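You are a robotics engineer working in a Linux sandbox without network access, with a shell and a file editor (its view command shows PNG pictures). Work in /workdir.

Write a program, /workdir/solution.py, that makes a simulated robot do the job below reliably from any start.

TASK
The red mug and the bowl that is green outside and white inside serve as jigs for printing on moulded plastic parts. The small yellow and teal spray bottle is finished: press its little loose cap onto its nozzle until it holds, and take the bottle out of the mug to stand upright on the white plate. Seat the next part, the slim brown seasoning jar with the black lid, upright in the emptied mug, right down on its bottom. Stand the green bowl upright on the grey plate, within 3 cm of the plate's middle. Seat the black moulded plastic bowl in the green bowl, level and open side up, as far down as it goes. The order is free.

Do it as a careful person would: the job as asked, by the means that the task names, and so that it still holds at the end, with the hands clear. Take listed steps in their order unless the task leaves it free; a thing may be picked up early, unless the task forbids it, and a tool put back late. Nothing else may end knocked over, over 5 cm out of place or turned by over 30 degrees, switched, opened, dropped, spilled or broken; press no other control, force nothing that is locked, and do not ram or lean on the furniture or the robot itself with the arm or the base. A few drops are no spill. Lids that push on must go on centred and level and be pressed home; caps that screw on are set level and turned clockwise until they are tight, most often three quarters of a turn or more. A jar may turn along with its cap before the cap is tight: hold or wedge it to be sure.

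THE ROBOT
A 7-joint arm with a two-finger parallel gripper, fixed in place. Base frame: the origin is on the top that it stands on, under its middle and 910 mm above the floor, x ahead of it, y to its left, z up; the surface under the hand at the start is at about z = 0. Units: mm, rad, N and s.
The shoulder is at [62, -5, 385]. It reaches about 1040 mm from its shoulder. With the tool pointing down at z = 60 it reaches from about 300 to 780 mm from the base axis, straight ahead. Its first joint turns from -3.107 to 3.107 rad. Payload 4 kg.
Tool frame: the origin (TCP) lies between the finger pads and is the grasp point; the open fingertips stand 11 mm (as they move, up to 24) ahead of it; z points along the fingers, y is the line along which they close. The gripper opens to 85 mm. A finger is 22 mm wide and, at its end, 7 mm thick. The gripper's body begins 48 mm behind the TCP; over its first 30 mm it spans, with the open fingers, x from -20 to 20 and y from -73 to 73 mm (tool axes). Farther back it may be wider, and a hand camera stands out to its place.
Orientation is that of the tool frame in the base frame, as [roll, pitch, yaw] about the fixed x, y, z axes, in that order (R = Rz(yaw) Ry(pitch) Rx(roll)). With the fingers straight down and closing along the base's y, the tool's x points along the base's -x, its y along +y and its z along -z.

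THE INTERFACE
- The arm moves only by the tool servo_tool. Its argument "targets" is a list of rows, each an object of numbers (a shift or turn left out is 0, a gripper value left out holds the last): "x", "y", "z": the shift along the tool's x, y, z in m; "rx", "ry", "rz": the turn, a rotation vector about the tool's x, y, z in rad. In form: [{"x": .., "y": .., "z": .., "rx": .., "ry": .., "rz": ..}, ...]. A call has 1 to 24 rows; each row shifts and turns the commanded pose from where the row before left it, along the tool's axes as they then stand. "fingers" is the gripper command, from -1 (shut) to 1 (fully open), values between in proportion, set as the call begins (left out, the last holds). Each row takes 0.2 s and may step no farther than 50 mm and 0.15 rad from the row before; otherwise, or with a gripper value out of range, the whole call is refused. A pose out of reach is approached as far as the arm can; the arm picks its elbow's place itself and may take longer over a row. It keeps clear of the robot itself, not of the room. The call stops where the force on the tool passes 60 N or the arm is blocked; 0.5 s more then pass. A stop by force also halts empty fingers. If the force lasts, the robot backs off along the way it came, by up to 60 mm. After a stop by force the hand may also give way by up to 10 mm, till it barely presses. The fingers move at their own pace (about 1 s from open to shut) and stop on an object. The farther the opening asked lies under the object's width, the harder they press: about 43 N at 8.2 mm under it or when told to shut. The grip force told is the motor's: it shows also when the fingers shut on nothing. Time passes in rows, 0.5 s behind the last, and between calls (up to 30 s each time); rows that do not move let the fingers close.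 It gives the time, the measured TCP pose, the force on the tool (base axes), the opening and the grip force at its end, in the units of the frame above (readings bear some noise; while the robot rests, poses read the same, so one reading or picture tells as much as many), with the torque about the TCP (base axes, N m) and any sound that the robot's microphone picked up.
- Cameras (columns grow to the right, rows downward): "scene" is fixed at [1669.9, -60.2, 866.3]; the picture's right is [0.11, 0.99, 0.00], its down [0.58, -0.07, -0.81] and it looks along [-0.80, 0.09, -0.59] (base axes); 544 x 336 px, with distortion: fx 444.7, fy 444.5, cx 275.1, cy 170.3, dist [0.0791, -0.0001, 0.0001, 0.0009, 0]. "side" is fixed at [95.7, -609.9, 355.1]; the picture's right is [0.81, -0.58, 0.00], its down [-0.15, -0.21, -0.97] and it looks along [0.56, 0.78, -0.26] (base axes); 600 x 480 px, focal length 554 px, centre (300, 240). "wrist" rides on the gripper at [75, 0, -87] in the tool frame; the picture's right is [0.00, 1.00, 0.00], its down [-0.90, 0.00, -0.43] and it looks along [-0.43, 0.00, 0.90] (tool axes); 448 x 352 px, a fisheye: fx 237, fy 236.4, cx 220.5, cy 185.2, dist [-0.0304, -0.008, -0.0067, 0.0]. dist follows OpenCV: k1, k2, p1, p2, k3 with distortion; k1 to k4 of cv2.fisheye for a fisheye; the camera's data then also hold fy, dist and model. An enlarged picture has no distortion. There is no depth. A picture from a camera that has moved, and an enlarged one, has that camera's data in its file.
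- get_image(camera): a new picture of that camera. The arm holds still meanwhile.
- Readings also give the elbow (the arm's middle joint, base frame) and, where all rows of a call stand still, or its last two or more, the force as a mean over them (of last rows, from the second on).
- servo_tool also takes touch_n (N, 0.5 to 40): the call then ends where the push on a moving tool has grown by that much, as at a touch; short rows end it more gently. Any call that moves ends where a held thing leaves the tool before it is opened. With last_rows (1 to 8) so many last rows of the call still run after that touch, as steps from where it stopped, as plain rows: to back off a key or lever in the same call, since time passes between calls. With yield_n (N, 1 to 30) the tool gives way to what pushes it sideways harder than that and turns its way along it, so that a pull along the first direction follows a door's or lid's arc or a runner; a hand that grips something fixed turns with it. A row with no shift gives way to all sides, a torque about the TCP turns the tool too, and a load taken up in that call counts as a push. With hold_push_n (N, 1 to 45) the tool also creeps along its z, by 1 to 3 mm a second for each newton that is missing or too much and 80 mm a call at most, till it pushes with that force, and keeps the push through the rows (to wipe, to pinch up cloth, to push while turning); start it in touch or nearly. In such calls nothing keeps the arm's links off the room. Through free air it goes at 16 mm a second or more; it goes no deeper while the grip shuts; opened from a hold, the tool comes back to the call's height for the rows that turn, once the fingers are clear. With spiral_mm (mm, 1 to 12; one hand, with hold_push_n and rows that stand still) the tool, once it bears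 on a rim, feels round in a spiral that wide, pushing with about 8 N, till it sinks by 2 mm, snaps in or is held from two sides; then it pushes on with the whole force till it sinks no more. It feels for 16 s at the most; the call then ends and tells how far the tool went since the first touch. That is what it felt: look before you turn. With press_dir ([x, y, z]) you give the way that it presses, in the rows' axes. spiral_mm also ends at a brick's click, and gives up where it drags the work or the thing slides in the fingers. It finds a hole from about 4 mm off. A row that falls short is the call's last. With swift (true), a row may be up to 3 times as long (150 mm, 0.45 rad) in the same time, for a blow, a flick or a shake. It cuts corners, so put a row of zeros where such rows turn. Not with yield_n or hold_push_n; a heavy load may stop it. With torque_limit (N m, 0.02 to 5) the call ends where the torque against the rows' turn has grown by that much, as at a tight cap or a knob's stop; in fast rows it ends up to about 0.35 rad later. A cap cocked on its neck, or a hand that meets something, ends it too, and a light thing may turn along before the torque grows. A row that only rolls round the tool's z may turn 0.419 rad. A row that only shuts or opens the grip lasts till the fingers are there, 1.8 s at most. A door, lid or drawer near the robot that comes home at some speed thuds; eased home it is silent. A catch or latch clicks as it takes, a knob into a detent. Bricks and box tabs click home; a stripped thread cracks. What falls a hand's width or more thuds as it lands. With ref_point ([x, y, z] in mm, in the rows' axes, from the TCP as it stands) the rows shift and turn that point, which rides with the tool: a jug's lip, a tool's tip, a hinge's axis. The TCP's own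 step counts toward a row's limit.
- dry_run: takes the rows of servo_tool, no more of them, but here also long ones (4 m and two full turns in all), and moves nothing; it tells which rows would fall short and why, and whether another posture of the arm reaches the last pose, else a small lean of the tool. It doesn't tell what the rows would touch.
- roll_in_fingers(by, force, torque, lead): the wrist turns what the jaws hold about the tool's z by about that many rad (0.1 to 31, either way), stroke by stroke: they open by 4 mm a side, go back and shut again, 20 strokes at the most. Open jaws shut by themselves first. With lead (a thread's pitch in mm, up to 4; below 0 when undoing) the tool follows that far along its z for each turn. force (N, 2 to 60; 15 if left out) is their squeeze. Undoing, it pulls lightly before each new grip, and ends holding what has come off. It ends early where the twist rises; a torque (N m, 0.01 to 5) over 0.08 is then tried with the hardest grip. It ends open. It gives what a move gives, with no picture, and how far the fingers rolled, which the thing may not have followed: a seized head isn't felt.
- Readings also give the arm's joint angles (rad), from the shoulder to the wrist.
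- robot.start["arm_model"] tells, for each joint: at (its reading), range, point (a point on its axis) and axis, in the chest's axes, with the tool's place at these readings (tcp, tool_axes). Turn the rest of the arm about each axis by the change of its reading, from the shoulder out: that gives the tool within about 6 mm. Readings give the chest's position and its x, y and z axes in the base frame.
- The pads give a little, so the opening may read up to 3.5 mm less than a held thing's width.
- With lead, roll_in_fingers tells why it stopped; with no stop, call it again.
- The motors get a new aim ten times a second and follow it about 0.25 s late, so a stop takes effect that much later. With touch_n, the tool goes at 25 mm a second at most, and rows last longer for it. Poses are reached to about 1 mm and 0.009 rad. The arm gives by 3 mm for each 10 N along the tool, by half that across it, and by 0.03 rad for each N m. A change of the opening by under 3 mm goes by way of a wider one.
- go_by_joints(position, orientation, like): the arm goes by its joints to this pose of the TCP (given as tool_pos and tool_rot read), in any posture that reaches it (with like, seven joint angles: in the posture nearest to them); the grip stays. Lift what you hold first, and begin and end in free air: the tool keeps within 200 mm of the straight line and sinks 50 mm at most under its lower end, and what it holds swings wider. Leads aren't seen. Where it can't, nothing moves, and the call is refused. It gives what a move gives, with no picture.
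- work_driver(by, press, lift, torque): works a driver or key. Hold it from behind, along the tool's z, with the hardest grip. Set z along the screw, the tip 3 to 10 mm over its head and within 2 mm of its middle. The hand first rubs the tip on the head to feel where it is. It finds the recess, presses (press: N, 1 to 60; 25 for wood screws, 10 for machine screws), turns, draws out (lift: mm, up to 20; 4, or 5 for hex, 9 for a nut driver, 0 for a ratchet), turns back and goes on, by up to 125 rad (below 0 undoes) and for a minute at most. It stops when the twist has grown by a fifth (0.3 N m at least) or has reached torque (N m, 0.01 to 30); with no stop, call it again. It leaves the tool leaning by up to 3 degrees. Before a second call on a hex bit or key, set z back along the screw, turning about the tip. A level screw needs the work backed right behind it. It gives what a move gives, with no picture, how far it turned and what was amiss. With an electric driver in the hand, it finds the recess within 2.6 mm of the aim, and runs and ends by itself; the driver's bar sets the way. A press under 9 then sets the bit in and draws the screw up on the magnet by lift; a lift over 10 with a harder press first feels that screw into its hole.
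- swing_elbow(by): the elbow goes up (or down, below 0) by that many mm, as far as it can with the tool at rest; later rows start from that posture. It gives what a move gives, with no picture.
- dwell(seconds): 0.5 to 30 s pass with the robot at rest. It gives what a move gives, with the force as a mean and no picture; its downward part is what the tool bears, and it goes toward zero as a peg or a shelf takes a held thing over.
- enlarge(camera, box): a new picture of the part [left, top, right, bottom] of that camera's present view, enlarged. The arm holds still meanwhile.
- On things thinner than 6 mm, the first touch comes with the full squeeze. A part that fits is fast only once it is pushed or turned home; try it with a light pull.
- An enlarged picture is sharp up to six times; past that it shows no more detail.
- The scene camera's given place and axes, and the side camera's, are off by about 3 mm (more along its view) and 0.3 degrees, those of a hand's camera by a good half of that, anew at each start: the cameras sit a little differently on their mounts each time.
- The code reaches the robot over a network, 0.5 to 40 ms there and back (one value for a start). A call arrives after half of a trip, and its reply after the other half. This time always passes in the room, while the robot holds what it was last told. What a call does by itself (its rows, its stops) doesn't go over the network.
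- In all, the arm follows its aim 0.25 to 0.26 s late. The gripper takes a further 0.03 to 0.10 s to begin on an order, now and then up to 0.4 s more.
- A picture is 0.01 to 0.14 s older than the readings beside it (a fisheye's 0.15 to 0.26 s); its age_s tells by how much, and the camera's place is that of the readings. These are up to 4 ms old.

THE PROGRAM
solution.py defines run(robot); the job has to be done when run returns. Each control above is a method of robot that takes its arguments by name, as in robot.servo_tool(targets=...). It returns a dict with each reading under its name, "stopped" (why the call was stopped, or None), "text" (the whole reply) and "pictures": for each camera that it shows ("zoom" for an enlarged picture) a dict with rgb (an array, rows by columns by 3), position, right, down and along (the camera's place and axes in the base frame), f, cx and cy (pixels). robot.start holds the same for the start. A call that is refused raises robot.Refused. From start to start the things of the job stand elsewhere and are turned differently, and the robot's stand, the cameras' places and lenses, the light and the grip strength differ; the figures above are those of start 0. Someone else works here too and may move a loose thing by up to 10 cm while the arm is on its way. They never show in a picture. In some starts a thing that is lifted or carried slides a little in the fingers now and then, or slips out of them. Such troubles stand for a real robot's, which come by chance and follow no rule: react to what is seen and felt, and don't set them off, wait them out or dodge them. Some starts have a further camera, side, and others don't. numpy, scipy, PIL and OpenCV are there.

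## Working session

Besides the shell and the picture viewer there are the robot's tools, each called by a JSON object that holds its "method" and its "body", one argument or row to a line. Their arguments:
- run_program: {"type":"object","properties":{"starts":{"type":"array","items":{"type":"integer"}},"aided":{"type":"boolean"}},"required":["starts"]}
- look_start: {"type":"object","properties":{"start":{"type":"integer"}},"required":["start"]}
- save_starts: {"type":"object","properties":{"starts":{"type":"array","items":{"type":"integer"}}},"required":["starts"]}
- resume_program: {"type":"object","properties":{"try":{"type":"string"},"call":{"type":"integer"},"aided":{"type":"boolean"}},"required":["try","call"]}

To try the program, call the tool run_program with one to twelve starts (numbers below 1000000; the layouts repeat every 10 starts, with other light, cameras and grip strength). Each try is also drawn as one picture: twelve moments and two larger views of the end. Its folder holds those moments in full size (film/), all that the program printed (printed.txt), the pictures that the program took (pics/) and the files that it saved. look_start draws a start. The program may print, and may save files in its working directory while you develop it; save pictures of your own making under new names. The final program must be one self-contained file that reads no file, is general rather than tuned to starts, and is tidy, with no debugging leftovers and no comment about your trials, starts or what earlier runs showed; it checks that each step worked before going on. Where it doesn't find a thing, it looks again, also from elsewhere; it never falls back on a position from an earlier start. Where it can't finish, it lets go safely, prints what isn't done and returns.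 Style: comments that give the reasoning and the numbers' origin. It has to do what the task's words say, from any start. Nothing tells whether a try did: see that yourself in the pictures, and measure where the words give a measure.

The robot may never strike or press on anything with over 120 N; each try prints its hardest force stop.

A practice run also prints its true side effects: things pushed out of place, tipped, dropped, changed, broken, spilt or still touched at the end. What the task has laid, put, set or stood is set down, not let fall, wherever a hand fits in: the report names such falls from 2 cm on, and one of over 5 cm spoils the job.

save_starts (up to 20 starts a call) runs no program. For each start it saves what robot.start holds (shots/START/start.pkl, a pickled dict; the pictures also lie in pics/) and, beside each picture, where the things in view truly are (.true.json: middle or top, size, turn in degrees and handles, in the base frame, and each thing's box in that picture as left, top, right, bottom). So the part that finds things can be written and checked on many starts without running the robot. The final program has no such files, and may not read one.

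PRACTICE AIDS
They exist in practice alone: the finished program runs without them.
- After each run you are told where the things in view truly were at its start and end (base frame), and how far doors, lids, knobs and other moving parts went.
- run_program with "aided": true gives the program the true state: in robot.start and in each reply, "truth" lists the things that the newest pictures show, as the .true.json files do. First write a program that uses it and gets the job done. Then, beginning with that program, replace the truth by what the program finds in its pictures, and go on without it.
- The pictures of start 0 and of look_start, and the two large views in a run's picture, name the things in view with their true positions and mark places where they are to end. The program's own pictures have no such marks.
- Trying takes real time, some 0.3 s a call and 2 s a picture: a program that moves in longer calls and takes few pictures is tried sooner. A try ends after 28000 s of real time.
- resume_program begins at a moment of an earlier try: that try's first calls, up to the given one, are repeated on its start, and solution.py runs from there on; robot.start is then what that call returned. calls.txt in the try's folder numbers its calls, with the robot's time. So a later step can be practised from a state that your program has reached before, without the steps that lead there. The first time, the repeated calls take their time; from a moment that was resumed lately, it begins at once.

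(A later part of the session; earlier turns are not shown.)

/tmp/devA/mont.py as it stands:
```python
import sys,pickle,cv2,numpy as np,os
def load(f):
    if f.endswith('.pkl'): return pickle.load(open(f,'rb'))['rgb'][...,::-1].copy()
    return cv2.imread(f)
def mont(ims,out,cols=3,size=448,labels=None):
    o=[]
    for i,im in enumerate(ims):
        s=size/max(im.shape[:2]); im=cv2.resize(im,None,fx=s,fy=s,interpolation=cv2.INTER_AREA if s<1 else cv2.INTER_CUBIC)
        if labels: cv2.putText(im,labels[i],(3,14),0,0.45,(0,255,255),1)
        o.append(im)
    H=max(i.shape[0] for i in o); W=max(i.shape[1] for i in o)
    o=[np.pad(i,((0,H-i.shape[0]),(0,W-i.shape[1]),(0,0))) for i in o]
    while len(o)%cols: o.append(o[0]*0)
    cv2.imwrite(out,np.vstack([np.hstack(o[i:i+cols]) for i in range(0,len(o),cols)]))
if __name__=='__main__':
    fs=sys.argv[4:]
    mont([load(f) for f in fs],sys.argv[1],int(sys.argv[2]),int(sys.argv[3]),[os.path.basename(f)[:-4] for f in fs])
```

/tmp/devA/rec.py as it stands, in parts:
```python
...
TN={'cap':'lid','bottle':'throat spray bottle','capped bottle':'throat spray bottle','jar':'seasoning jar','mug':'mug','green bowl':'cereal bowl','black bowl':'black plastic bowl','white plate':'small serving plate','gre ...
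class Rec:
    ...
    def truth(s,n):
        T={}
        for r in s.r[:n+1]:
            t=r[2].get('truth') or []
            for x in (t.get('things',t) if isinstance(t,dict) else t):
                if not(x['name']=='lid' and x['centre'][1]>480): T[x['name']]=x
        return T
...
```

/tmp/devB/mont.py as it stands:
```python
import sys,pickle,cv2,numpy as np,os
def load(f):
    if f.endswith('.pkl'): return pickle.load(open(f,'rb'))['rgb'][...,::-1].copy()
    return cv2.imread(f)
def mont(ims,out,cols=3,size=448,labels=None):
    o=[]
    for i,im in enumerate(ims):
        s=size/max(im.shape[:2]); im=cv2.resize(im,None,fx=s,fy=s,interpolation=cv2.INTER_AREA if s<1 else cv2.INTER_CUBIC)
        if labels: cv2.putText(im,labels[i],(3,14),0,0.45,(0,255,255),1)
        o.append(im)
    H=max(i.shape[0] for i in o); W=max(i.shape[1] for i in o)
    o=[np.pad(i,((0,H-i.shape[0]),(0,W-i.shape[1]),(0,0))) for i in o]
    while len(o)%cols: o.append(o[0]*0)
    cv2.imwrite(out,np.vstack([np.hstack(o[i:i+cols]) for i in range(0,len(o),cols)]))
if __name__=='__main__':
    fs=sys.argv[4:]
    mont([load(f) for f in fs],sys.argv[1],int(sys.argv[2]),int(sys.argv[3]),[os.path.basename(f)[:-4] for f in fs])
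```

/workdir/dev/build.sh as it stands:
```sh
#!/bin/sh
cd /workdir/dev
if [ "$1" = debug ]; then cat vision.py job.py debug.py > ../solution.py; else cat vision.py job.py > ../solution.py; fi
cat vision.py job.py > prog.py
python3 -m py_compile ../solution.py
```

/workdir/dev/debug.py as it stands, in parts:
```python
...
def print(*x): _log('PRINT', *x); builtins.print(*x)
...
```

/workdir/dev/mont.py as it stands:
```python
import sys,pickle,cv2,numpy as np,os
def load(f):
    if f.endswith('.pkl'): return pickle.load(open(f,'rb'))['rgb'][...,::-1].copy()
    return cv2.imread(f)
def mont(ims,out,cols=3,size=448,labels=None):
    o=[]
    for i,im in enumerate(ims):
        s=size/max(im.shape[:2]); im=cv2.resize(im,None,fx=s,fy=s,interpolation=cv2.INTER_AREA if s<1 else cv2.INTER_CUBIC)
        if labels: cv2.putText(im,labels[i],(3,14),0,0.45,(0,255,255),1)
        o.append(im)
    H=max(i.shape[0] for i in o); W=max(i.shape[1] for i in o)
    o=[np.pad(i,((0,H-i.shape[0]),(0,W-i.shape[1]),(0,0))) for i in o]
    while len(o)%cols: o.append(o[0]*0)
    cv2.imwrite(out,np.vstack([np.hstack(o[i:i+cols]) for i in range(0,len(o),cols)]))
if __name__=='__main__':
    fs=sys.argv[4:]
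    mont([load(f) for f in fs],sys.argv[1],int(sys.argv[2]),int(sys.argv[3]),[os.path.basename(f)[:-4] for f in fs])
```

{"method": "run_program", "body": {
  "starts": [190,192,194,195,196,197],
  "aided": true
}}

```text
start 190: the program ran to its end; ended at 401 s after 328 calls; force stops 0; side effects: none; picture: runs/052_start190/film.png
truly, at the start (base frame, mm): throat spray bottle middle [680.0, -70.0, 83.0], turned 0.0 degrees; small serving plate middle [464.0, -74.0, 13.0], turned 4.0 degrees; seasoning jar middle [582.0, 88.0, 63.0], turned 87.0 degrees; mug middle [680.0, -88.0, 48.0], turned -90.0 degrees; cereal bowl middle [850.0, 150.0, 34.0], turned 0.0 degrees; side plate middle [840.0, -40.0, 10.0], turned 0.0 degrees; black plastic bowl middle [712.0, 257.0, 30.0], turned 0.0 degrees; clear salad tub middle [310.0, 267.0, 43.0], turned 95.0 degrees; spinach leaf middle [278.0, 196.0, 9.0], turned 21.0 degrees; spinach leaf middle [288.0, 348.0, 9.0], turned 160.0 degrees; spinach leaf middle [340.0, 263.0, 8.0], turned 90.0 degrees; short pepper oil bottle middle [319.0, 556.0, 126.0], turned 50.0 degrees; bag of shredded cheese middle [494.0, 388.0, 54.0]; tall pepper oil bottle middle [304.0, 636.0, 173.0], turned 50.0 degrees
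truly, at the end (base frame, mm): throat spray bottle middle [463.0, -74.0, 82.0], turned 0.0 degrees; small serving plate middle [464.0, -74.0, 13.0], turned 4.0 degrees; seasoning jar middle [678.0, -70.0, 70.0], turned 67.0 degrees; mug middle [680.0, -88.0, 48.0], turned -90.0 degrees; cereal bowl middle [841.0, -41.0, 40.0], turned -49.0 degrees; side plate middle [840.0, -40.0, 10.0], turned 0.0 degrees; black plastic bowl middle [841.0, -41.0, 64.0], turned -56.0 degrees; lid middle [463.0, -74.0, 166.0], turned -117.0 degrees; seasoning jar flip lid middle [679.0, -70.0, 137.0], turned to 0.0 degrees (shut 0.0, open 150.0); spinach leaf middle [340.0, 263.0, 8.0], turned 90.0 degrees; clear salad tub middle [310.0, 267.0, 43.0], turned 95.0 degrees; bag of shredded cheese middle [494.0, 388.0, 54.0]; spinach leaf middle [278.0, 196.0, 9.0], turned 21.0 degrees; crumpled clear bag middle [628.0, 387.0, 41.0]
truly, parts that move: seasoning jar flip lid turns from 0 (shut) to 150 (open) degrees: -0 at the start, -0 to 0.1 on the way, 0 at the end; salt canister spout turns from 0 (shut) to 60 (open) degrees: -0 at the start, -0 to -0 on the way, -0 at the end; egg carton lid turns from 0 (shut) to 165 (open) degrees: 6.9 at the start, 6.9 to 6.9 on the way, 6.9 at the end
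Trouble: the bottle has fallen off its cap
Trouble: the capped bottle hangs badly in the fingers
Trouble: the jar hangs badly in the fingers

start 192: the program ran to its end; ended at 424 s after 341 calls; force stops 0; side effects: none; picture: runs/052_start192/film.png
truly, at the start (base frame, mm): throat spray bottle middle [730.0, -20.0, 83.0], turned 0.0 degrees; small serving plate middle [335.0, -17.0, 13.0], turned -172.0 degrees; seasoning jar middle [604.0, 231.0, 63.0], turned -104.0 degrees; mug middle [730.0, -38.0, 48.0], turned -90.0 degrees; cereal bowl middle [900.0, 200.0, 34.0], turned 0.0 degrees; side plate middle [890.0, 10.0, 10.0], turned 0.0 degrees; black plastic bowl middle [762.0, 307.0, 30.0], turned 0.0 degrees
truly, at the end (base frame, mm): throat spray bottle middle [335.0, -17.0, 82.0], turned 0.0 degrees; small serving plate middle [335.0, -17.0, 13.0], turned -171.0 degrees; seasoning jar middle [731.0, -24.0, 70.0], turned -125.0 degrees; mug middle [730.0, -38.0, 48.0], turned -90.0 degrees; cereal bowl middle [892.0, 8.0, 40.0], turned -51.0 degrees; side plate middle [890.0, 10.0, 10.0], turned 0.0 degrees; black plastic bowl middle [892.0, 8.0, 64.0], turned -51.0 degrees; lid middle [335.0, -17.0, 166.0], turned -79.0 degrees; seasoning jar flip lid middle [731.0, -24.0, 137.0], turned to 0.0 degrees (shut 0.0, open 150.0); spinach leaf middle [328.0, 246.0, 9.0], turned 21.0 degrees
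truly, parts that move: seasoning jar flip lid turns from 0 (shut) to 150 (open) degrees: -0 at the start, -0 to -0 on the way, 0 at the end; salt canister spout turns from 0 (shut) to 60 (open) degrees: -0 at the start, -0 to -0 on the way, -0 at the end; egg carton lid turns from 0 (shut) to 165 (open) degrees: 6.9 at the start, 6.9 to 6.9 on the way, 6.9 at the end
Trouble: the bottle has fallen off its cap
Trouble: the capped bottle hangs badly in the fingers
Trouble: the jar hangs badly in the fingers

start 194: the program ran to its end; ended at 489 s after 402 calls; force stops 0; side effects: none; picture: runs/052_start194/film.png
truly, at the start (base frame, mm): throat spray bottle middle [630.0, -20.0, 83.0], turned 0.0 degrees; small serving plate middle [452.0, -18.0, 13.0], turned -180.0 degrees; seasoning jar middle [500.0, 175.0, 63.0], turned -167.0 degrees; mug middle [630.0, -38.0, 48.0], turned -90.0 degrees; cereal bowl middle [800.0, 200.0, 34.0], turned 0.0 degrees; side plate middle [790.0, 10.0, 10.0], turned 0.0 degrees; black plastic bowl middle [662.0, 307.0, 30.0], turned 0.0 degrees; seasoning jar flip lid middle [500.0, 175.0, 130.0], turned to -0.0 degrees (shut 0.0, open 150.0); lid middle [620.0, 100.0, 16.0], turned 0.0 degrees
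truly, at the end (base frame, mm): throat spray bottle middle [451.0, -19.0, 82.0], turned 0.0 degrees; small serving plate middle [452.0, -18.0, 13.0], turned -180.0 degrees; seasoning jar middle [630.0, -20.0, 70.0], turned 83.0 degrees; mug middle [630.0, -38.0, 48.0], turned -90.0 degrees; cereal bowl middle [788.0, 14.0, 40.0], turned -51.0 degrees; side plate middle [790.0, 10.0, 10.0], turned 0.0 degrees; black plastic bowl middle [788.0, 14.0, 64.0], turned -53.0 degrees; lid middle [451.0, -19.0, 166.0], turned -77.0 degrees; seasoning jar flip lid middle [631.0, -20.0, 137.0], turned to 0.0 degrees (shut 0.0, open 150.0)
truly, parts that move: seasoning jar flip lid turns from 0 (shut) to 150 (open) degrees: -0 at the start, -0 to -0 on the way, 0 at the end; salt canister spout turns from 0 (shut) to 60 (open) degrees: -0 at the start, -0 to -0 on the way, -0 at the end; egg carton lid turns from 0 (shut) to 165 (open) degrees: 6.9 at the start, 6.9 to 6.9 on the way, 6.9 at the end
Trouble: the bottle has fallen off its cap
Trouble: the capped bottle hangs badly in the fingers
Trouble: the jar hangs badly in the fingers

start 195: the program ran to its end; ended at 372 s after 304 calls; force stops 0; side effects: none; picture: runs/052_start195/film.png
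truly, at the start (base frame, mm): throat spray bottle middle [680.0, -20.0, 83.0], turned 0.0 degrees; small serving plate middle [409.0, 10.0, 13.0], turned 73.0 degrees; seasoning jar middle [503.0, 263.0, 63.0], turned -59.0 degrees; mug middle [680.0, -38.0, 48.0], turned -90.0 degrees; cereal bowl middle [850.0, 200.0, 34.0], turned 0.0 degrees; side plate middle [840.0, 10.0, 10.0], turned 0.0 degrees; black plastic bowl middle [712.0, 307.0, 30.0], turned 0.0 degrees; seasoning jar flip lid middle [503.0, 263.0, 130.0], turned to -0.0 degrees (shut 0.0, open 150.0); clear salad tub middle [310.0, 317.0, 43.0], turned 95.0 degrees; spinach leaf middle [278.0, 246.0, 9.0], turned 21.0 degrees; spinach leaf middle [340.0, 313.0, 8.0], turned 90.0 degrees; bag of shredded cheese middle [494.0, 438.0, 54.0]
truly, at the end (base frame, mm): throat spray bottle middle [407.0, 10.0, 82.0], turned -7.0 degrees; small serving plate middle [409.0, 10.0, 13.0], turned 73.0 degrees; seasoning jar middle [682.0, -19.0, 70.0], turned -82.0 degrees; mug middle [680.0, -38.0, 48.0], turned -90.0 degrees; cereal bowl middle [840.0, 14.0, 40.0], turned -50.0 degrees; side plate middle [840.0, 10.0, 10.0], turned 0.0 degrees; black plastic bowl middle [840.0, 14.0, 64.0], turned -54.0 degrees; lid middle [407.0, 10.0, 167.0], turned -86.0 degrees; seasoning jar flip lid middle [681.0, -19.0, 137.0], turned to -0.0 degrees (shut 0.0, open 150.0); spinach leaf middle [278.0, 246.0, 9.0], turned 21.0 degrees
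truly, parts that move: seasoning jar flip lid turns from 0 (shut) to 150 (open) degrees: -0 at the start, -0 to -0 on the way, -0 at the end; salt canister spout turns from 0 (shut) to 60 (open) degrees: -0 at the start, -0 to -0 on the way, -0 at the end; egg carton lid turns from 0 (shut) to 165 (open) degrees: 6.9 at the start, 6.9 to 6.9 on the way, 6.9 at the end
Trouble: the capped bottle hangs badly in the fingers
Trouble: the capped bottle hangs badly in the fingers
Trouble: the jar hangs badly in the fingers

start 196: the program ran to its end; ended at 389 s after 322 calls; force stops 0; side effects: none; picture: runs/052_start196/film.png
truly, at the start (base frame, mm): throat spray bottle middle [730.0, -20.0, 83.0], turned 0.0 degrees; small serving plate middle [361.0, 8.0, 13.0], turned -170.0 degrees; seasoning jar middle [542.0, 266.0, 63.0], turned -110.0 degrees; mug middle [730.0, -38.0, 48.0], turned -90.0 degrees; cereal bowl middle [900.0, 200.0, 34.0], turned 0.0 degrees; side plate middle [890.0, 10.0, 10.0], turned 0.0 degrees; black plastic bowl middle [716.0, 263.0, 30.0], turned 89.0 degrees; seasoning jar flip lid middle [542.0, 266.0, 130.0], turned to -0.0 degrees (shut 0.0, open 150.0)
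truly, at the end (base frame, mm): throat spray bottle middle [360.0, 9.0, 82.0], turned 3.0 degrees; small serving plate middle [361.0, 8.0, 13.0], turned -170.0 degrees; seasoning jar middle [729.0, -22.0, 70.0], turned -139.0 degrees; mug middle [730.0, -38.0, 48.0], turned -90.0 degrees; cereal bowl middle [888.0, 13.0, 40.0], turned -49.0 degrees; side plate middle [890.0, 10.0, 10.0], turned 0.0 degrees; black plastic bowl middle [888.0, 13.0, 64.0], turned 35.0 degrees; lid middle [360.0, 9.0, 166.0], turned -75.0 degrees; seasoning jar flip lid middle [728.0, -22.0, 137.0], turned to -0.0 degrees (shut 0.0, open 150.0); spinach leaf middle [328.0, 246.0, 9.0], turned 21.0 degrees; clear salad tub middle [360.0, 317.0, 43.0], turned 95.0 degrees; spinach leaf middle [390.0, 313.0, 8.0], turned 90.0 degrees
truly, parts that move: seasoning jar flip lid turns from 0 (shut) to 150 (open) degrees: -0 at the start, -0 to -0 on the way, -0 at the end; salt canister spout turns from 0 (shut) to 60 (open) degrees: -0 at the start, -0 to -0 on the way, -0 at the end
Trouble: the bottle has fallen off its cap
Trouble: the capped bottle hangs badly in the fingers
Trouble: the jar hangs badly in the fingers

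start 197: the program ran to its end; ended at 426 s after 364 calls; force stops 0; side effects: none; picture: runs/052_start197/film.png
truly, at the start (base frame, mm): throat spray bottle middle [680.0, -20.0, 83.0], turned 0.0 degrees; small serving plate middle [442.0, 39.0, 13.0], turned 92.0 degrees; seasoning jar middle [536.0, 235.0, 63.0], turned -150.0 degrees; mug middle [680.0, -38.0, 48.0], turned -90.0 degrees; cereal bowl middle [850.0, 200.0, 34.0], turned 0.0 degrees; side plate middle [840.0, 10.0, 10.0], turned 0.0 degrees; black plastic bowl middle [712.0, 307.0, 30.0], turned 0.0 degrees; lid middle [670.0, 100.0, 16.0], turned 0.0 degrees; seasoning jar flip lid middle [536.0, 235.0, 130.0], turned to -0.0 degrees (shut 0.0, open 150.0)
truly, at the end (base frame, mm): throat spray bottle middle [443.0, 40.0, 82.0], turned 11.0 degrees; small serving plate middle [442.0, 39.0, 13.0], turned 92.0 degrees; seasoning jar middle [685.0, -18.0, 70.0], turned -89.0 degrees; mug middle [681.0, -38.0, 48.0], turned -90.0 degrees; cereal bowl middle [841.0, 10.0, 40.0], turned -51.0 degrees; side plate middle [840.0, 10.0, 10.0], turned 0.0 degrees; black plastic bowl middle [841.0, 10.0, 64.0], turned -57.0 degrees; lid middle [443.0, 40.0, 166.0], turned -73.0 degrees; seasoning jar flip lid middle [685.0, -18.0, 137.0], turned to 0.0 degrees (shut 0.0, open 150.0); spinach leaf middle [278.0, 246.0, 9.0], turned 21.0 degrees; spinach leaf middle [340.0, 313.0, 8.0], turned 90.0 degrees; clear salad tub middle [310.0, 317.0, 43.0], turned 95.0 degrees
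truly, parts that move: seasoning jar flip lid turns from 0 (shut) to 150 (open) degrees: -0 at the start, -0 to -0 on the way, 0 at the end; salt canister spout turns from 0 (shut) to 60 (open) degrees: -0 at the start, -0 to -0 on the way, -0 at the end; egg carton lid turns from 0 (shut) to 165 (open) degrees: 6.9 at the start, 6.9 to 6.9 on the way, 6.9 at the end
Trouble: the bottle has fallen off its cap
Trouble: the capped bottle hangs badly in the fingers
Trouble: the jar hangs badly in the fingers
```

```bash
cd /workdir; cd dev; cat > s5.py <<'E'
from rec import *
import re
for d in sorted(sum([glob.glob('/workdir/runs/%s*'%a) for a in sys.argv[1:]],[])):
    R=Rec(d); L=open(d+'/log.txt').read().split('\n')
    # last set_down of black
    idx=[i for i,l in enumerate(L) if "transfer 'black bowl'" in l]
    if not idx: continue
    j=[i for i,l in enumerate(L) if i>idx[-1] and ' set_down array' in l]
    if not j: continue
    n0=int(L[j[0]].split()[0]); out=[]
    for n in range(n0,min(n0+16,len(R.r))):
        nm,kw,r=R.r[n]; t=R.truth(n)[TN['black bowl']]
        if nm!='servo_tool': continue
        tag='T' if 'touch_n' in kw else 'O' if 'fingers' in kw else 'm'
        out.append('%s%d/%.0f'%(tag,t['tilt'],t['foot_top_z'][1])+('(%.0fN)'%r['ft_force'][2] if tag=='T' and r['stopped'] else ''))
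    print(d[-12:],len(idx),' '.join(out),'END',R.truth(10**6)[TN['black bowl']]['tilt'])
E
python3 s5.py 050 051 052
```

```text
050_start103 1 m2/151 T2/112 T1/95(1N) O1/95 O1/95 m1/95 m1/95 m1/95 END 1
050_start114 1 m1/149 m1/149 T1/110 T3/98(0N) O3/97 O3/97 m3/97 m3/97 m3/97 m3/97 END 3
050_start116 1 m1/147 m1/148 m1/149 m1/146 m1/147 T1/108 T1/95(1N) O0/94 O0/94 m0/94 END 0
050_start118 1 m1/144 m1/145 T1/105 T3/99(-0N) O3/98 O3/98 m3/98 m3/98 m3/98 m3/98 END 3
050_start119 1 m2/147 T4/112 T5/103(1N) O5/103 O5/103 m5/103 m5/103 m5/103 m5/103 END 5
050_start127 1 m2/152 T2/112 T2/96(0N) O2/96 O2/96 m2/96 m2/96 m2/96 m2/96 END 2
050_start160 1 m3/149 T3/111 T4/100(1N) O3/99 O3/99 m3/99 m3/99 m3/99 m3/99 END 3
050_start163 2 m1/144 T1/105 T2/95(1N) O1/95 O1/95 m1/95 m1/95 m1/95 m1/95 END 1
050_start252 1 m2/149 T2/112 T2/96(0N) O2/96 O2/96 m2/96 m2/96 m2/96 END 2
050_start255 1 m1/148 T1/110 T1/94(-0N) O1/94 O1/94 m1/94 m1/94 m1/94 END 1
051_start191 1 m3/153 T3/115 T3/97(-0N) O3/97 O3/97 m3/97 m3/97 m3/97 m3/97 END 3
051_start193 1 m3/150 T3/110 T3/99(2N) O3/98 O3/98 m3/98 m3/98 m3/98 m3/98 END 3
051_start195 1 m1/148 T1/111 T0/95(-1N) O1/95 O1/95 m1/95 m1/95 m1/95 END 1
051_start196 3 m2/149 T2/110 T0/94(0N) O1/94 O1/94 m1/94 m1/94 m1/94 m1/94 END 1
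051_start198 1 m1/149 T1/108 T0/94(0N) O0/94 O0/94 m0/94 m0/94 m0/94 m0/94 END 0
051_start199 1 m2/145 T2/106 T3/99(1N) O3/99 O3/99 m3/99 m3/99 m3/99 m3/99 END 3
052_start190 1 m1/148 T1/109 T1/94(1N) O0/94 O0/94 m0/94 m0/94 m0/94 m0/94 END 0
052_start192 1 m1/147 T1/109 T0/94(-0N) O1/95 O1/95 m1/95 m1/95 m1/95 m1/95 END 1
052_start194 1 m3/153 m2/152 T2/113 T2/96(0N) O2/96 O2/96 m2/96 m2/96 m2/96 END 2
052_start195 1 m1/150 T1/113 T0/94(1N) O1/95 O1/95 m1/95 m1/95 m1/95 m1/95 END 1
052_start196 1 m2/147 m2/149 m1/148 T1/108 T1/94(-0N) O1/95 O1/95 m1/95 m1/95 m1/95 END 1
052_start197 1 m2/150 T2/111 T1/94(1N) O1/94 O1/94 m1/94 m1/94 m1/94 END 1
```

```bash
cd /workdir/dev && sh build.sh && OMP_NUM_THREADS=1 python3 s3.py v4 jar,bottle,cap | cut -c1-150; awk 'length>120' ../solution.py | wc -l; grep -c "INJECT\|_log\|truth" ../solution.py; python3 -m pyflakes ../solution.py 2>&1 | head; md5sum ../solution.py; cp ../solution.py sol_053.py; cp job.py job_v12.py
```

```text
cap 82 troubles 0 mean [1.2 0.4 0.4] p95 [2.4 0.8 1.1] max [3.1 1.  2.9] score p5/50 0.72 0.84 t 0.6
capped bottle 132 troubles 0 mean [1.2 0.5 0.4] p95 [2.7 1.2 0.8] max [3.5 1.4 1.4] score p5/50 0.79 0.84 t 1.0
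jar 202 troubles 1 mean [1.7 0.6 0.3] p95 [3.9 1.4 0.8] max [15.9  3.1  2.3] score p5/50 0.67 0.75 t 0.8
050_start116 jar 176 ok sc 0.56 slid [-18.6   1.1  26. ] err [15.9 -2.5 -0.4] tilt 5/12
050_start116 jar 187 ok sc 0.38 slid [-12.8   0.3  26.9] err [10.5 -1.3 -1.4] tilt 6/3
050_start116 jar 192 ok sc 0.60 slid [-12.3   1.   26.9] err [ 8.3 -3.1 -1.5] tilt 6/1
050_start116 jar 196 TROUBLE sc 0.00 slid [15.2 27.7 37.4] err [-19.2 -29.9 -12.1] tilt 6/33
0
0
python3.13: No module named pyflakes
d8557cfc6c1a79175dfdeb8bf4ed7642  ../solution.py
```

{"method": "run_program", "body": {
  "starts": [260,261,262,263,264,265,266,267,268,269]
}}

```text
start 260: the program ran to its end; ended at 236 s after 195 calls; force stops 0; side effects: none; picture: runs/053_start260/film.png
truly, at the start (base frame, mm): throat spray bottle middle [680.0, -70.0, 83.0], turned 0.0 degrees; small serving plate middle [464.0, -74.0, 13.0], turned 4.0 degrees; seasoning jar middle [582.0, 88.0, 63.0], turned 87.0 degrees; mug middle [680.0, -88.0, 48.0], turned -90.0 degrees; cereal bowl middle [850.0, 150.0, 34.0], turned 0.0 degrees; side plate middle [840.0, -40.0, 10.0], turned 0.0 degrees; black plastic bowl middle [712.0, 257.0, 30.0], turned 0.0 degrees; bag of shredded cheese middle [494.0, 388.0, 54.0]; seasoning jar flip lid middle [582.0, 88.0, 130.0], turned to -0.0 degrees (shut 0.0, open 150.0); clear salad tub middle [310.0, 267.0, 43.0], turned 95.0 degrees; spinach leaf middle [340.0, 263.0, 8.0], turned 90.0 degrees; crumpled clear bag middle [628.0, 387.0, 41.0]; short pepper oil bottle middle [319.0, 556.0, 126.0], turned 50.0 degrees; spinach leaf middle [288.0, 348.0, 9.0], turned 160.0 degrees; wide herb oil bottle middle [439.0, 609.0, 129.0], turned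 50.0 degrees; spinach leaf middle [278.0, 196.0, 9.0], turned 21.0 degrees
truly, at the end (base frame, mm): throat spray bottle middle [464.0, -75.0, 82.0], turned 0.0 degrees; small serving plate middle [464.0, -74.0, 13.0], turned 4.0 degrees; seasoning jar middle [681.0, -73.0, 70.0], turned 68.0 degrees; mug middle [680.0, -88.0, 48.0], turned -90.0 degrees; cereal bowl middle [841.0, -37.0, 40.0], turned -49.0 degrees; side plate middle [840.0, -40.0, 10.0], turned 0.0 degrees; black plastic bowl middle [841.0, -37.0, 64.0], turned -54.0 degrees; lid middle [464.0, -75.0, 166.0], turned -120.0 degrees; seasoning jar flip lid middle [682.0, -73.0, 137.0], turned to -0.0 degrees (shut 0.0, open 150.0); spinach leaf middle [340.0, 263.0, 8.0], turned 90.0 degrees; clear salad tub middle [310.0, 267.0, 43.0], turned 95.0 degrees; bag of shredded cheese middle [494.0, 388.0, 54.0]; spinach leaf middle [278.0, 196.0, 9.0], turned 21.0 degrees; crumpled clear bag middle [628.0, 387.0, 41.0]
truly, parts that move: seasoning jar flip lid turns from 0 (shut) to 150 (open) degrees: -0 at the start, -0 to 0.1 on the way, -0 at the end; salt canister spout turns from 0 (shut) to 60 (open) degrees: -0 at the start, -0 to -0 on the way, -0 at the end; egg carton lid turns from 0 (shut) to 165 (open) degrees: 6.9 at the start, 6.9 to 6.9 on the way, 6.9 at the end

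start 261: the program ran to its end; ended at 290 s after 235 calls; force stops 0; side effects: none; picture: runs/053_start261/film.png
truly, at the start (base frame, mm): throat spray bottle middle [680.0, -20.0, 83.0], turned 0.0 degrees; small serving plate middle [499.0, -11.0, 13.0], turned -99.0 degrees; seasoning jar middle [528.0, 200.0, 63.0], turned -132.0 degrees; mug middle [680.0, -38.0, 48.0], turned -90.0 degrees; cereal bowl middle [850.0, 200.0, 34.0], turned 0.0 degrees; side plate middle [840.0, 10.0, 10.0], turned 0.0 degrees; black plastic bowl middle [712.0, 307.0, 30.0], turned 0.0 degrees; seasoning jar flip lid middle [528.0, 200.0, 130.0], turned to -0.0 degrees (shut 0.0, open 150.0); lid middle [670.0, 100.0, 16.0], turned 0.0 degrees
truly, at the end (base frame, mm): throat spray bottle middle [499.0, -11.0, 82.0], turned 0.0 degrees; small serving plate middle [499.0, -11.0, 13.0], turned -99.0 degrees; seasoning jar middle [679.0, -23.0, 70.0], turned 114.0 degrees; mug middle [680.0, -38.0, 48.0], turned -90.0 degrees; cereal bowl middle [839.0, 12.0, 40.0], turned -50.0 degrees; side plate middle [840.0, 10.0, 10.0], turned 0.0 degrees; black plastic bowl middle [839.0, 12.0, 64.0], turned -66.0 degrees; lid middle [499.0, -11.0, 166.0], turned -79.0 degrees; seasoning jar flip lid middle [680.0, -23.0, 137.0], turned to 0.0 degrees (shut 0.0, open 150.0); spinach leaf middle [278.0, 246.0, 9.0], turned 21.0 degrees; spinach leaf middle [340.0, 313.0, 8.0], turned 90.0 degrees; clear salad tub middle [310.0, 317.0, 43.0], turned 95.0 degrees
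truly, parts that move: seasoning jar flip lid turns from 0 (shut) to 150 (open) degrees: -0 at the start, -0 to -0 on the way, 0 at the end; salt canister spout turns from 0 (shut) to 60 (open) degrees: -0 at the start, -0 to -0 on the way, -0 at the end; egg carton lid turns from 0 (shut) to 165 (open) degrees: 6.9 at the start, 6.9 to 6.9 on the way, 6.9 at the end
Trouble: the thing left the fingers

start 262: the program ran to its end; ended at 265 s after 210 calls; force stops 0; side effects: none; picture: runs/053_start262/film.png
truly, at the start (base frame, mm): throat spray bottle middle [730.0, -20.0, 83.0], turned 0.0 degrees; small serving plate middle [335.0, -17.0, 13.0], turned -172.0 degrees; seasoning jar middle [604.0, 231.0, 63.0], turned -104.0 degrees; mug middle [730.0, -38.0, 48.0], turned -90.0 degrees; cereal bowl middle [900.0, 200.0, 34.0], turned 0.0 degrees; side plate middle [890.0, 10.0, 10.0], turned 0.0 degrees; black plastic bowl middle [762.0, 307.0, 30.0], turned 0.0 degrees; seasoning jar flip lid middle [604.0, 231.0, 130.0], turned to -0.0 degrees (shut 0.0, open 150.0); lid middle [720.0, 100.0, 16.0], turned 0.0 degrees
truly, at the end (base frame, mm): throat spray bottle middle [335.0, -17.0, 82.0], turned 0.0 degrees; small serving plate middle [335.0, -17.0, 13.0], turned -172.0 degrees; seasoning jar middle [733.0, -22.0, 70.0], turned -124.0 degrees; mug middle [730.0, -38.0, 48.0], turned -90.0 degrees; cereal bowl middle [889.0, 12.0, 40.0], turned -50.0 degrees; side plate middle [890.0, 10.0, 10.0], turned 0.0 degrees; black plastic bowl middle [889.0, 12.0, 64.0], turned -56.0 degrees; lid middle [335.0, -17.0, 166.0], turned -79.0 degrees; seasoning jar flip lid middle [733.0, -22.0, 137.0], turned to -0.0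 degrees (shut 0.0, open 150.0); spinach leaf middle [328.0, 246.0, 9.0], turned 21.0 degrees
truly, parts that move: seasoning jar flip lid turns from 0 (shut) to 150 (open) degrees: -0 at the start, -0 to -0 on the way, -0 at the end; salt canister spout turns from 0 (shut) to 60 (open) degrees: -0 at the start, -0 to -0 on the way, -0 at the end; egg carton lid turns from 0 (shut) to 165 (open) degrees: 6.9 at the start, 6.9 to 6.9 on the way, 6.9 at the end

start 263: the program ran to its end; ended at 288 s after 236 calls; force stops 0; side effects: none; picture: runs/053_start263/film.png
truly, at the start (base frame, mm): throat spray bottle middle [680.0, -70.0, 83.0], turned 0.0 degrees; small serving plate middle [475.0, -20.0, 13.0], turned -91.0 degrees; seasoning jar middle [542.0, 189.0, 63.0], turned -143.0 degrees; mug middle [680.0, -88.0, 48.0], turned -90.0 degrees; cereal bowl middle [850.0, 150.0, 34.0], turned 0.0 degrees; side plate middle [849.0, -79.0, 10.0], turned 90.0 degrees; black plastic bowl middle [712.0, 257.0, 30.0], turned 0.0 degrees; seasoning jar flip lid middle [542.0, 189.0, 130.0], turned to -0.0 degrees (shut 0.0, open 150.0); lid middle [670.0, 50.0, 16.0], turned 0.0 degrees
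truly, at the end (base frame, mm): throat spray bottle middle [474.0, -20.0, 82.0], turned 10.0 degrees; small serving plate middle [475.0, -20.0, 13.0], turned -91.0 degrees; seasoning jar middle [681.0, -72.0, 70.0], turned 93.0 degrees; mug middle [680.0, -88.0, 48.0], turned -90.0 degrees; cereal bowl middle [850.0, -77.0, 40.0], turned -60.0 degrees; side plate middle [849.0, -79.0, 10.0], turned 90.0 degrees; black plastic bowl middle [849.0, -77.0, 64.0], turned -64.0 degrees; lid middle [474.0, -20.0, 166.0], turned -79.0 degrees; seasoning jar flip lid middle [682.0, -72.0, 137.0], turned to 0.0 degrees (shut 0.0, open 150.0); spinach leaf middle [340.0, 263.0, 8.0], turned 90.0 degrees; clear salad tub middle [310.0, 267.0, 43.0], turned 95.0 degrees; bag of shredded cheese middle [494.0, 388.0, 54.0]; spinach leaf middle [278.0, 196.0, 9.0], turned 21.0 degrees; crumpled clear bag middle [628.0, 387.0, 41.0]
truly, parts that move: seasoning jar flip lid turns from 0 (shut) to 150 (open) degrees: -0 at the start, -0 to 0.1 on the way, 0 at the end; salt canister spout turns from 0 (shut) to 60 (open) degrees: -0 at the start, -0 to -0 on the way, -0 at the end; egg carton lid turns from 0 (shut) to 165 (open) degrees: 6.9 at the start, 6.9 to 6.9 on the way, 6.9 at the end
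Trouble: the thing left the fingers

start 264: the program ran to its end; ended at 257 s after 216 calls; force stops 0; side effects: none; picture: runs/053_start264/film.png
truly, at the start (base frame, mm): throat spray bottle middle [630.0, -20.0, 83.0], turned 0.0 degrees; small serving plate middle [452.0, -18.0, 13.0], turned -180.0 degrees; seasoning jar middle [500.0, 175.0, 63.0], turned -167.0 degrees; mug middle [630.0, -38.0, 48.0], turned -90.0 degrees; cereal bowl middle [800.0, 200.0, 34.0], turned 0.0 degrees; side plate middle [790.0, 10.0, 10.0], turned 0.0 degrees; black plastic bowl middle [662.0, 307.0, 30.0], turned 0.0 degrees; seasoning jar flip lid middle [500.0, 175.0, 130.0], turned to -0.0 degrees (shut 0.0, open 150.0); lid middle [620.0, 100.0, 16.0], turned 0.0 degrees
truly, at the end (base frame, mm): throat spray bottle middle [452.0, -19.0, 82.0], turned 0.0 degrees; small serving plate middle [452.0, -18.0, 13.0], turned -180.0 degrees; seasoning jar middle [632.0, -24.0, 70.0], turned 84.0 degrees; mug middle [630.0, -38.0, 48.0], turned -90.0 degrees; cereal bowl middle [788.0, 12.0, 40.0], turned -50.0 degrees; side plate middle [790.0, 10.0, 10.0], turned 0.0 degrees; black plastic bowl middle [788.0, 12.0, 64.0], turned -55.0 degrees; lid middle [452.0, -19.0, 166.0], turned -79.0 degrees; seasoning jar flip lid middle [632.0, -24.0, 137.0], turned to 0.0 degrees (shut 0.0, open 150.0); salt canister spout middle [830.0, 329.0, 137.0], turned to -0.0 degrees (shut 0.0, open 60.0)
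truly, parts that move: seasoning jar flip lid turns from 0 (shut) to 150 (open) degrees: -0 at the start, -0 to -0 on the way, 0 at the end; salt canister spout turns from 0 (shut) to 60 (open) degrees: -0 at the start, -0 to -0 on the way, -0 at the end; egg carton lid turns from 0 (shut) to 165 (open) degrees: 6.9 at the start, 6.9 to 6.9 on the way, 6.9 at the end

start 265: the program ran to its end; ended at 296 s after 226 calls; force stops 0; side effects: none; picture: runs/053_start265/film.png
truly, at the start (base frame, mm): throat spray bottle middle [680.0, -20.0, 83.0], turned 0.0 degrees; small serving plate middle [409.0, 10.0, 13.0], turned 73.0 degrees; seasoning jar middle [503.0, 263.0, 63.0], turned -59.0 degrees; mug middle [680.0, -38.0, 48.0], turned -90.0 degrees; cereal bowl middle [850.0, 200.0, 34.0], turned 0.0 degrees; side plate middle [840.0, 10.0, 10.0], turned 0.0 degrees; black plastic bowl middle [712.0, 307.0, 30.0], turned 0.0 degrees; seasoning jar flip lid middle [503.0, 263.0, 130.0], turned to -0.0 degrees (shut 0.0, open 150.0); lid middle [670.0, 100.0, 16.0], turned 0.0 degrees; spinach leaf middle [278.0, 246.0, 9.0], turned 21.0 degrees; clear salad tub middle [310.0, 317.0, 43.0], turned 95.0 degrees; spinach leaf middle [340.0, 313.0, 8.0], turned 90.0 degrees
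truly, at the end (base frame, mm): throat spray bottle middle [409.0, 9.0, 82.0], turned 0.0 degrees; small serving plate middle [409.0, 10.0, 13.0], turned 73.0 degrees; seasoning jar middle [684.0, -20.0, 70.0], turned -89.0 degrees; mug middle [680.0, -38.0, 48.0], turned -90.0 degrees; cereal bowl middle [840.0, 10.0, 40.0], turned 0.0 degrees; side plate middle [840.0, 10.0, 10.0], turned 0.0 degrees; black plastic bowl middle [840.0, 10.0, 64.0], turned -60.0 degrees; lid middle [409.0, 9.0, 166.0], turned -79.0 degrees; seasoning jar flip lid middle [684.0, -20.0, 137.0], turned to 0.0 degrees (shut 0.0, open 150.0); spinach leaf middle [278.0, 246.0, 9.0], turned 21.0 degrees
truly, parts that move: seasoning jar flip lid turns from 0 (shut) to 150 (open) degrees: -0 at the start, -0 to -0 on the way, 0 at the end; salt canister spout turns from 0 (shut) to 60 (open) degrees: -0 at the start, -0 to -0 on the way, -0 at the end; egg carton lid turns from 0 (shut) to 165 (open) degrees: 6.9 at the start, 6.9 to 6.9 on the way, 6.9 at the end

start 266: the program ran to its end; ended at 327 s after 266 calls; force stops 0; side effects: none; picture: runs/053_start266/film.png
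truly, at the start (base frame, mm): throat spray bottle middle [730.0, -20.0, 83.0], turned 0.0 degrees; small serving plate middle [361.0, 8.0, 13.0], turned -170.0 degrees; seasoning jar middle [542.0, 266.0, 63.0], turned -110.0 degrees; mug middle [730.0, -38.0, 48.0], turned -90.0 degrees; cereal bowl middle [900.0, 200.0, 34.0], turned 0.0 degrees; side plate middle [890.0, 10.0, 10.0], turned 0.0 degrees; black plastic bowl middle [716.0, 263.0, 30.0], turned 89.0 degrees; seasoning jar flip lid middle [542.0, 266.0, 130.0], turned to -0.0 degrees (shut 0.0, open 150.0); clear salad tub middle [360.0, 317.0, 43.0], turned 95.0 degrees; bag of shredded cheese middle [544.0, 438.0, 54.0]; spinach leaf middle [390.0, 313.0, 8.0], turned 90.0 degrees; spinach leaf middle [328.0, 246.0, 9.0], turned 21.0 degrees; spinach leaf middle [338.0, 398.0, 9.0], turned 160.0 degrees; crumpled clear bag middle [678.0, 437.0, 41.0]; lid middle [720.0, 100.0, 16.0], turned 0.0 degrees; short pepper oil bottle middle [369.0, 606.0, 126.0], turned 50.0 degrees
truly, at the end (base frame, mm): throat spray bottle middle [362.0, 8.0, 82.0], turned 0.0 degrees; small serving plate middle [361.0, 8.0, 13.0], turned -170.0 degrees; seasoning jar middle [734.0, -18.0, 70.0], turned -136.0 degrees; mug middle [730.0, -38.0, 48.0], turned -90.0 degrees; cereal bowl middle [886.0, 13.0, 40.0], turned -41.0 degrees; side plate middle [890.0, 10.0, 10.0], turned 0.0 degrees; black plastic bowl middle [886.0, 13.0, 64.0], turned 44.0 degrees; lid middle [362.0, 8.0, 166.0], turned -78.0 degrees; seasoning jar flip lid middle [734.0, -18.0, 137.0], turned to -0.0 degrees (shut 0.0, open 150.0); spinach leaf middle [328.0, 246.0, 9.0], turned 21.0 degrees
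truly, parts that move: seasoning jar flip lid turns from 0 (shut) to 150 (open) degrees: -0 at the start, -0 to -0 on the way, -0 at the end; salt canister spout turns from 0 (shut) to 60 (open) degrees: -0 at the start, -0 to -0 on the way, -0 at the end
Trouble: the thing left the fingers

start 267: the program ran to its end; ended at 268 s after 225 calls; force stops 0; side effects: none; picture: runs/053_start267/film.png
truly, at the start (base frame, mm): throat spray bottle middle [680.0, -20.0, 83.0], turned 0.0 degrees; small serving plate middle [442.0, 39.0, 13.0], turned 92.0 degrees; seasoning jar middle [536.0, 235.0, 63.0], turned -150.0 degrees; mug middle [680.0, -38.0, 48.0], turned -90.0 degrees; cereal bowl middle [850.0, 200.0, 34.0], turned 0.0 degrees; side plate middle [840.0, 10.0, 10.0], turned 0.0 degrees; black plastic bowl middle [712.0, 307.0, 30.0], turned 0.0 degrees; seasoning jar flip lid middle [536.0, 235.0, 130.0], turned to -0.0 degrees (shut 0.0, open 150.0); bag of shredded cheese middle [494.0, 438.0, 54.0]; clear salad tub middle [310.0, 317.0, 43.0], turned 95.0 degrees; spinach leaf middle [340.0, 313.0, 8.0], turned 90.0 degrees; crumpled clear bag middle [628.0, 437.0, 41.0]; spinach leaf middle [278.0, 246.0, 9.0], turned 21.0 degrees; spinach leaf middle [288.0, 398.0, 9.0], turned 160.0 degrees; short pepper oil bottle middle [319.0, 606.0, 126.0], turned 50.0 degrees; wide herb oil bottle middle [439.0, 659.0, 129.0], turned 50.0 degrees
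truly, at the end (base frame, mm): throat spray bottle middle [442.0, 36.0, 82.0], turned 10.0 degrees; small serving plate middle [442.0, 39.0, 13.0], turned 92.0 degrees; seasoning jar middle [685.0, -16.0, 70.0], turned -89.0 degrees; mug middle [681.0, -37.0, 48.0], turned -90.0 degrees; cereal bowl middle [842.0, 11.0, 40.0], turned -50.0 degrees; side plate middle [840.0, 10.0, 10.0], turned 0.0 degrees; black plastic bowl middle [843.0, 10.0, 64.0], turned -58.0 degrees; lid middle [442.0, 36.0, 166.0], turned -69.0 degrees; seasoning jar flip lid middle [684.0, -16.0, 137.0], turned to 0.0 degrees (shut 0.0, open 150.0); spinach leaf middle [278.0, 246.0, 9.0], turned 21.0 degrees; spinach leaf middle [340.0, 313.0, 8.0], turned 90.0 degrees; clear salad tub middle [310.0, 317.0, 43.0], turned 95.0 degrees
truly, parts that move: seasoning jar flip lid turns from 0 (shut) to 150 (open) degrees: -0 at the start, -0 to -0 on the way, 0 at the end; salt canister spout turns from 0 (shut) to 60 (open) degrees: -0 at the start, -0 to -0 on the way, -0 at the end; egg carton lid turns from 0 (shut) to 165 (open) degrees: 6.9 at the start, 6.9 to 6.9 on the way, 6.9 at the end

start 268: the program ran to its end; ended at 259 s after 209 calls; force stops 0; side effects: none; picture: runs/053_start268/film.png
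truly, at the start (base frame, mm): throat spray bottle middle [680.0, -20.0, 83.0], turned 0.0 degrees; small serving plate middle [510.0, 10.0, 13.0], turned 0.0 degrees; seasoning jar middle [531.0, 176.0, 63.0], turned 128.0 degrees; mug middle [680.0, -38.0, 48.0], turned -90.0 degrees; cereal bowl middle [850.0, 200.0, 34.0], turned 0.0 degrees; side plate middle [840.0, 10.0, 10.0], turned 0.0 degrees; black plastic bowl middle [712.0, 307.0, 30.0], turned 0.0 degrees; seasoning jar flip lid middle [531.0, 176.0, 130.0], turned to -0.0 degrees (shut 0.0, open 150.0); lid middle [670.0, 100.0, 16.0], turned 0.0 degrees
truly, at the end (base frame, mm): throat spray bottle middle [511.0, 9.0, 82.0], turned 0.0 degrees; small serving plate middle [510.0, 10.0, 13.0], turned 0.0 degrees; seasoning jar middle [680.0, -22.0, 70.0], turned 108.0 degrees; mug middle [680.0, -38.0, 48.0], turned -90.0 degrees; cereal bowl middle [842.0, 9.0, 40.0], turned -50.0 degrees; side plate middle [840.0, 10.0, 10.0], turned 0.0 degrees; black plastic bowl middle [842.0, 9.0, 64.0], turned -57.0 degrees; lid middle [511.0, 9.0, 166.0], turned -79.0 degrees; seasoning jar flip lid middle [680.0, -21.0, 137.0], turned to -0.0 degrees (shut 0.0, open 150.0); spinach leaf middle [278.0, 246.0, 9.0], turned 21.0 degrees; spinach leaf middle [340.0, 313.0, 8.0], turned 90.0 degrees; clear salad tub middle [310.0, 317.0, 43.0], turned 95.0 degrees
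truly, parts that move: seasoning jar flip lid turns from 0 (shut) to 150 (open) degrees: -0 at the start, -0 to 0.1 on the way, -0 at the end; salt canister spout turns from 0 (shut) to 60 (open) degrees: -0 at the start, -0 to -0 on the way, -0 at the end; egg carton lid turns from 0 (shut) to 165 (open) degrees: 6.9 at the start, 6.9 to 6.9 on the way, 6.9 at the end

start 269: the program ran to its end; ended at 249 s after 202 calls; force stops 0; side effects: none; picture: runs/053_start269/film.png
truly, at the start (base frame, mm): throat spray bottle middle [730.0, -20.0, 83.0], turned 0.0 degrees; small serving plate middle [494.0, 1.0, 13.0], turned -177.0 degrees; seasoning jar middle [544.0, 177.0, 63.0], turned 126.0 degrees; mug middle [730.0, -38.0, 48.0], turned -90.0 degrees; cereal bowl middle [900.0, 200.0, 34.0], turned 0.0 degrees; side plate middle [890.0, 10.0, 10.0], turned 0.0 degrees; black plastic bowl middle [719.0, 253.0, 30.0], turned 4.0 degrees; seasoning jar flip lid middle [544.0, 177.0, 130.0], turned to -0.0 degrees (shut 0.0, open 150.0); lid middle [720.0, 100.0, 16.0], turned 0.0 degrees; spinach leaf middle [328.0, 246.0, 9.0], turned 21.0 degrees; clear salad tub middle [360.0, 317.0, 43.0], turned 95.0 degrees
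truly, at the end (base frame, mm): throat spray bottle middle [495.0, 2.0, 82.0], turned 0.0 degrees; small serving plate middle [494.0, 1.0, 13.0], turned -176.0 degrees; seasoning jar middle [731.0, -21.0, 70.0], turned 106.0 degrees; mug middle [730.0, -38.0, 48.0], turned -90.0 degrees; cereal bowl middle [888.0, 13.0, 40.0], turned -52.0 degrees; side plate middle [890.0, 10.0, 10.0], turned 0.0 degrees; black plastic bowl middle [888.0, 13.0, 64.0], turned -54.0 degrees; lid middle [495.0, 2.0, 166.0], turned -79.0 degrees; seasoning jar flip lid middle [731.0, -21.0, 137.0], turned to -0.0 degrees (shut 0.0, open 150.0); spinach leaf middle [328.0, 246.0, 9.0], turned 21.0 degrees; clear salad tub middle [360.0, 317.0, 43.0], turned 95.0 degrees; spinach leaf middle [390.0, 313.0, 8.0], turned 90.0 degrees
truly, parts that move: seasoning jar flip lid turns from 0 (shut) to 150 (open) degrees: -0 at the start, -0 to 0.1 on the way, -0 at the end; salt canister spout turns from 0 (shut) to 60 (open) degrees: -0 at the start, -0 to -0 on the way, -0 at the end
```

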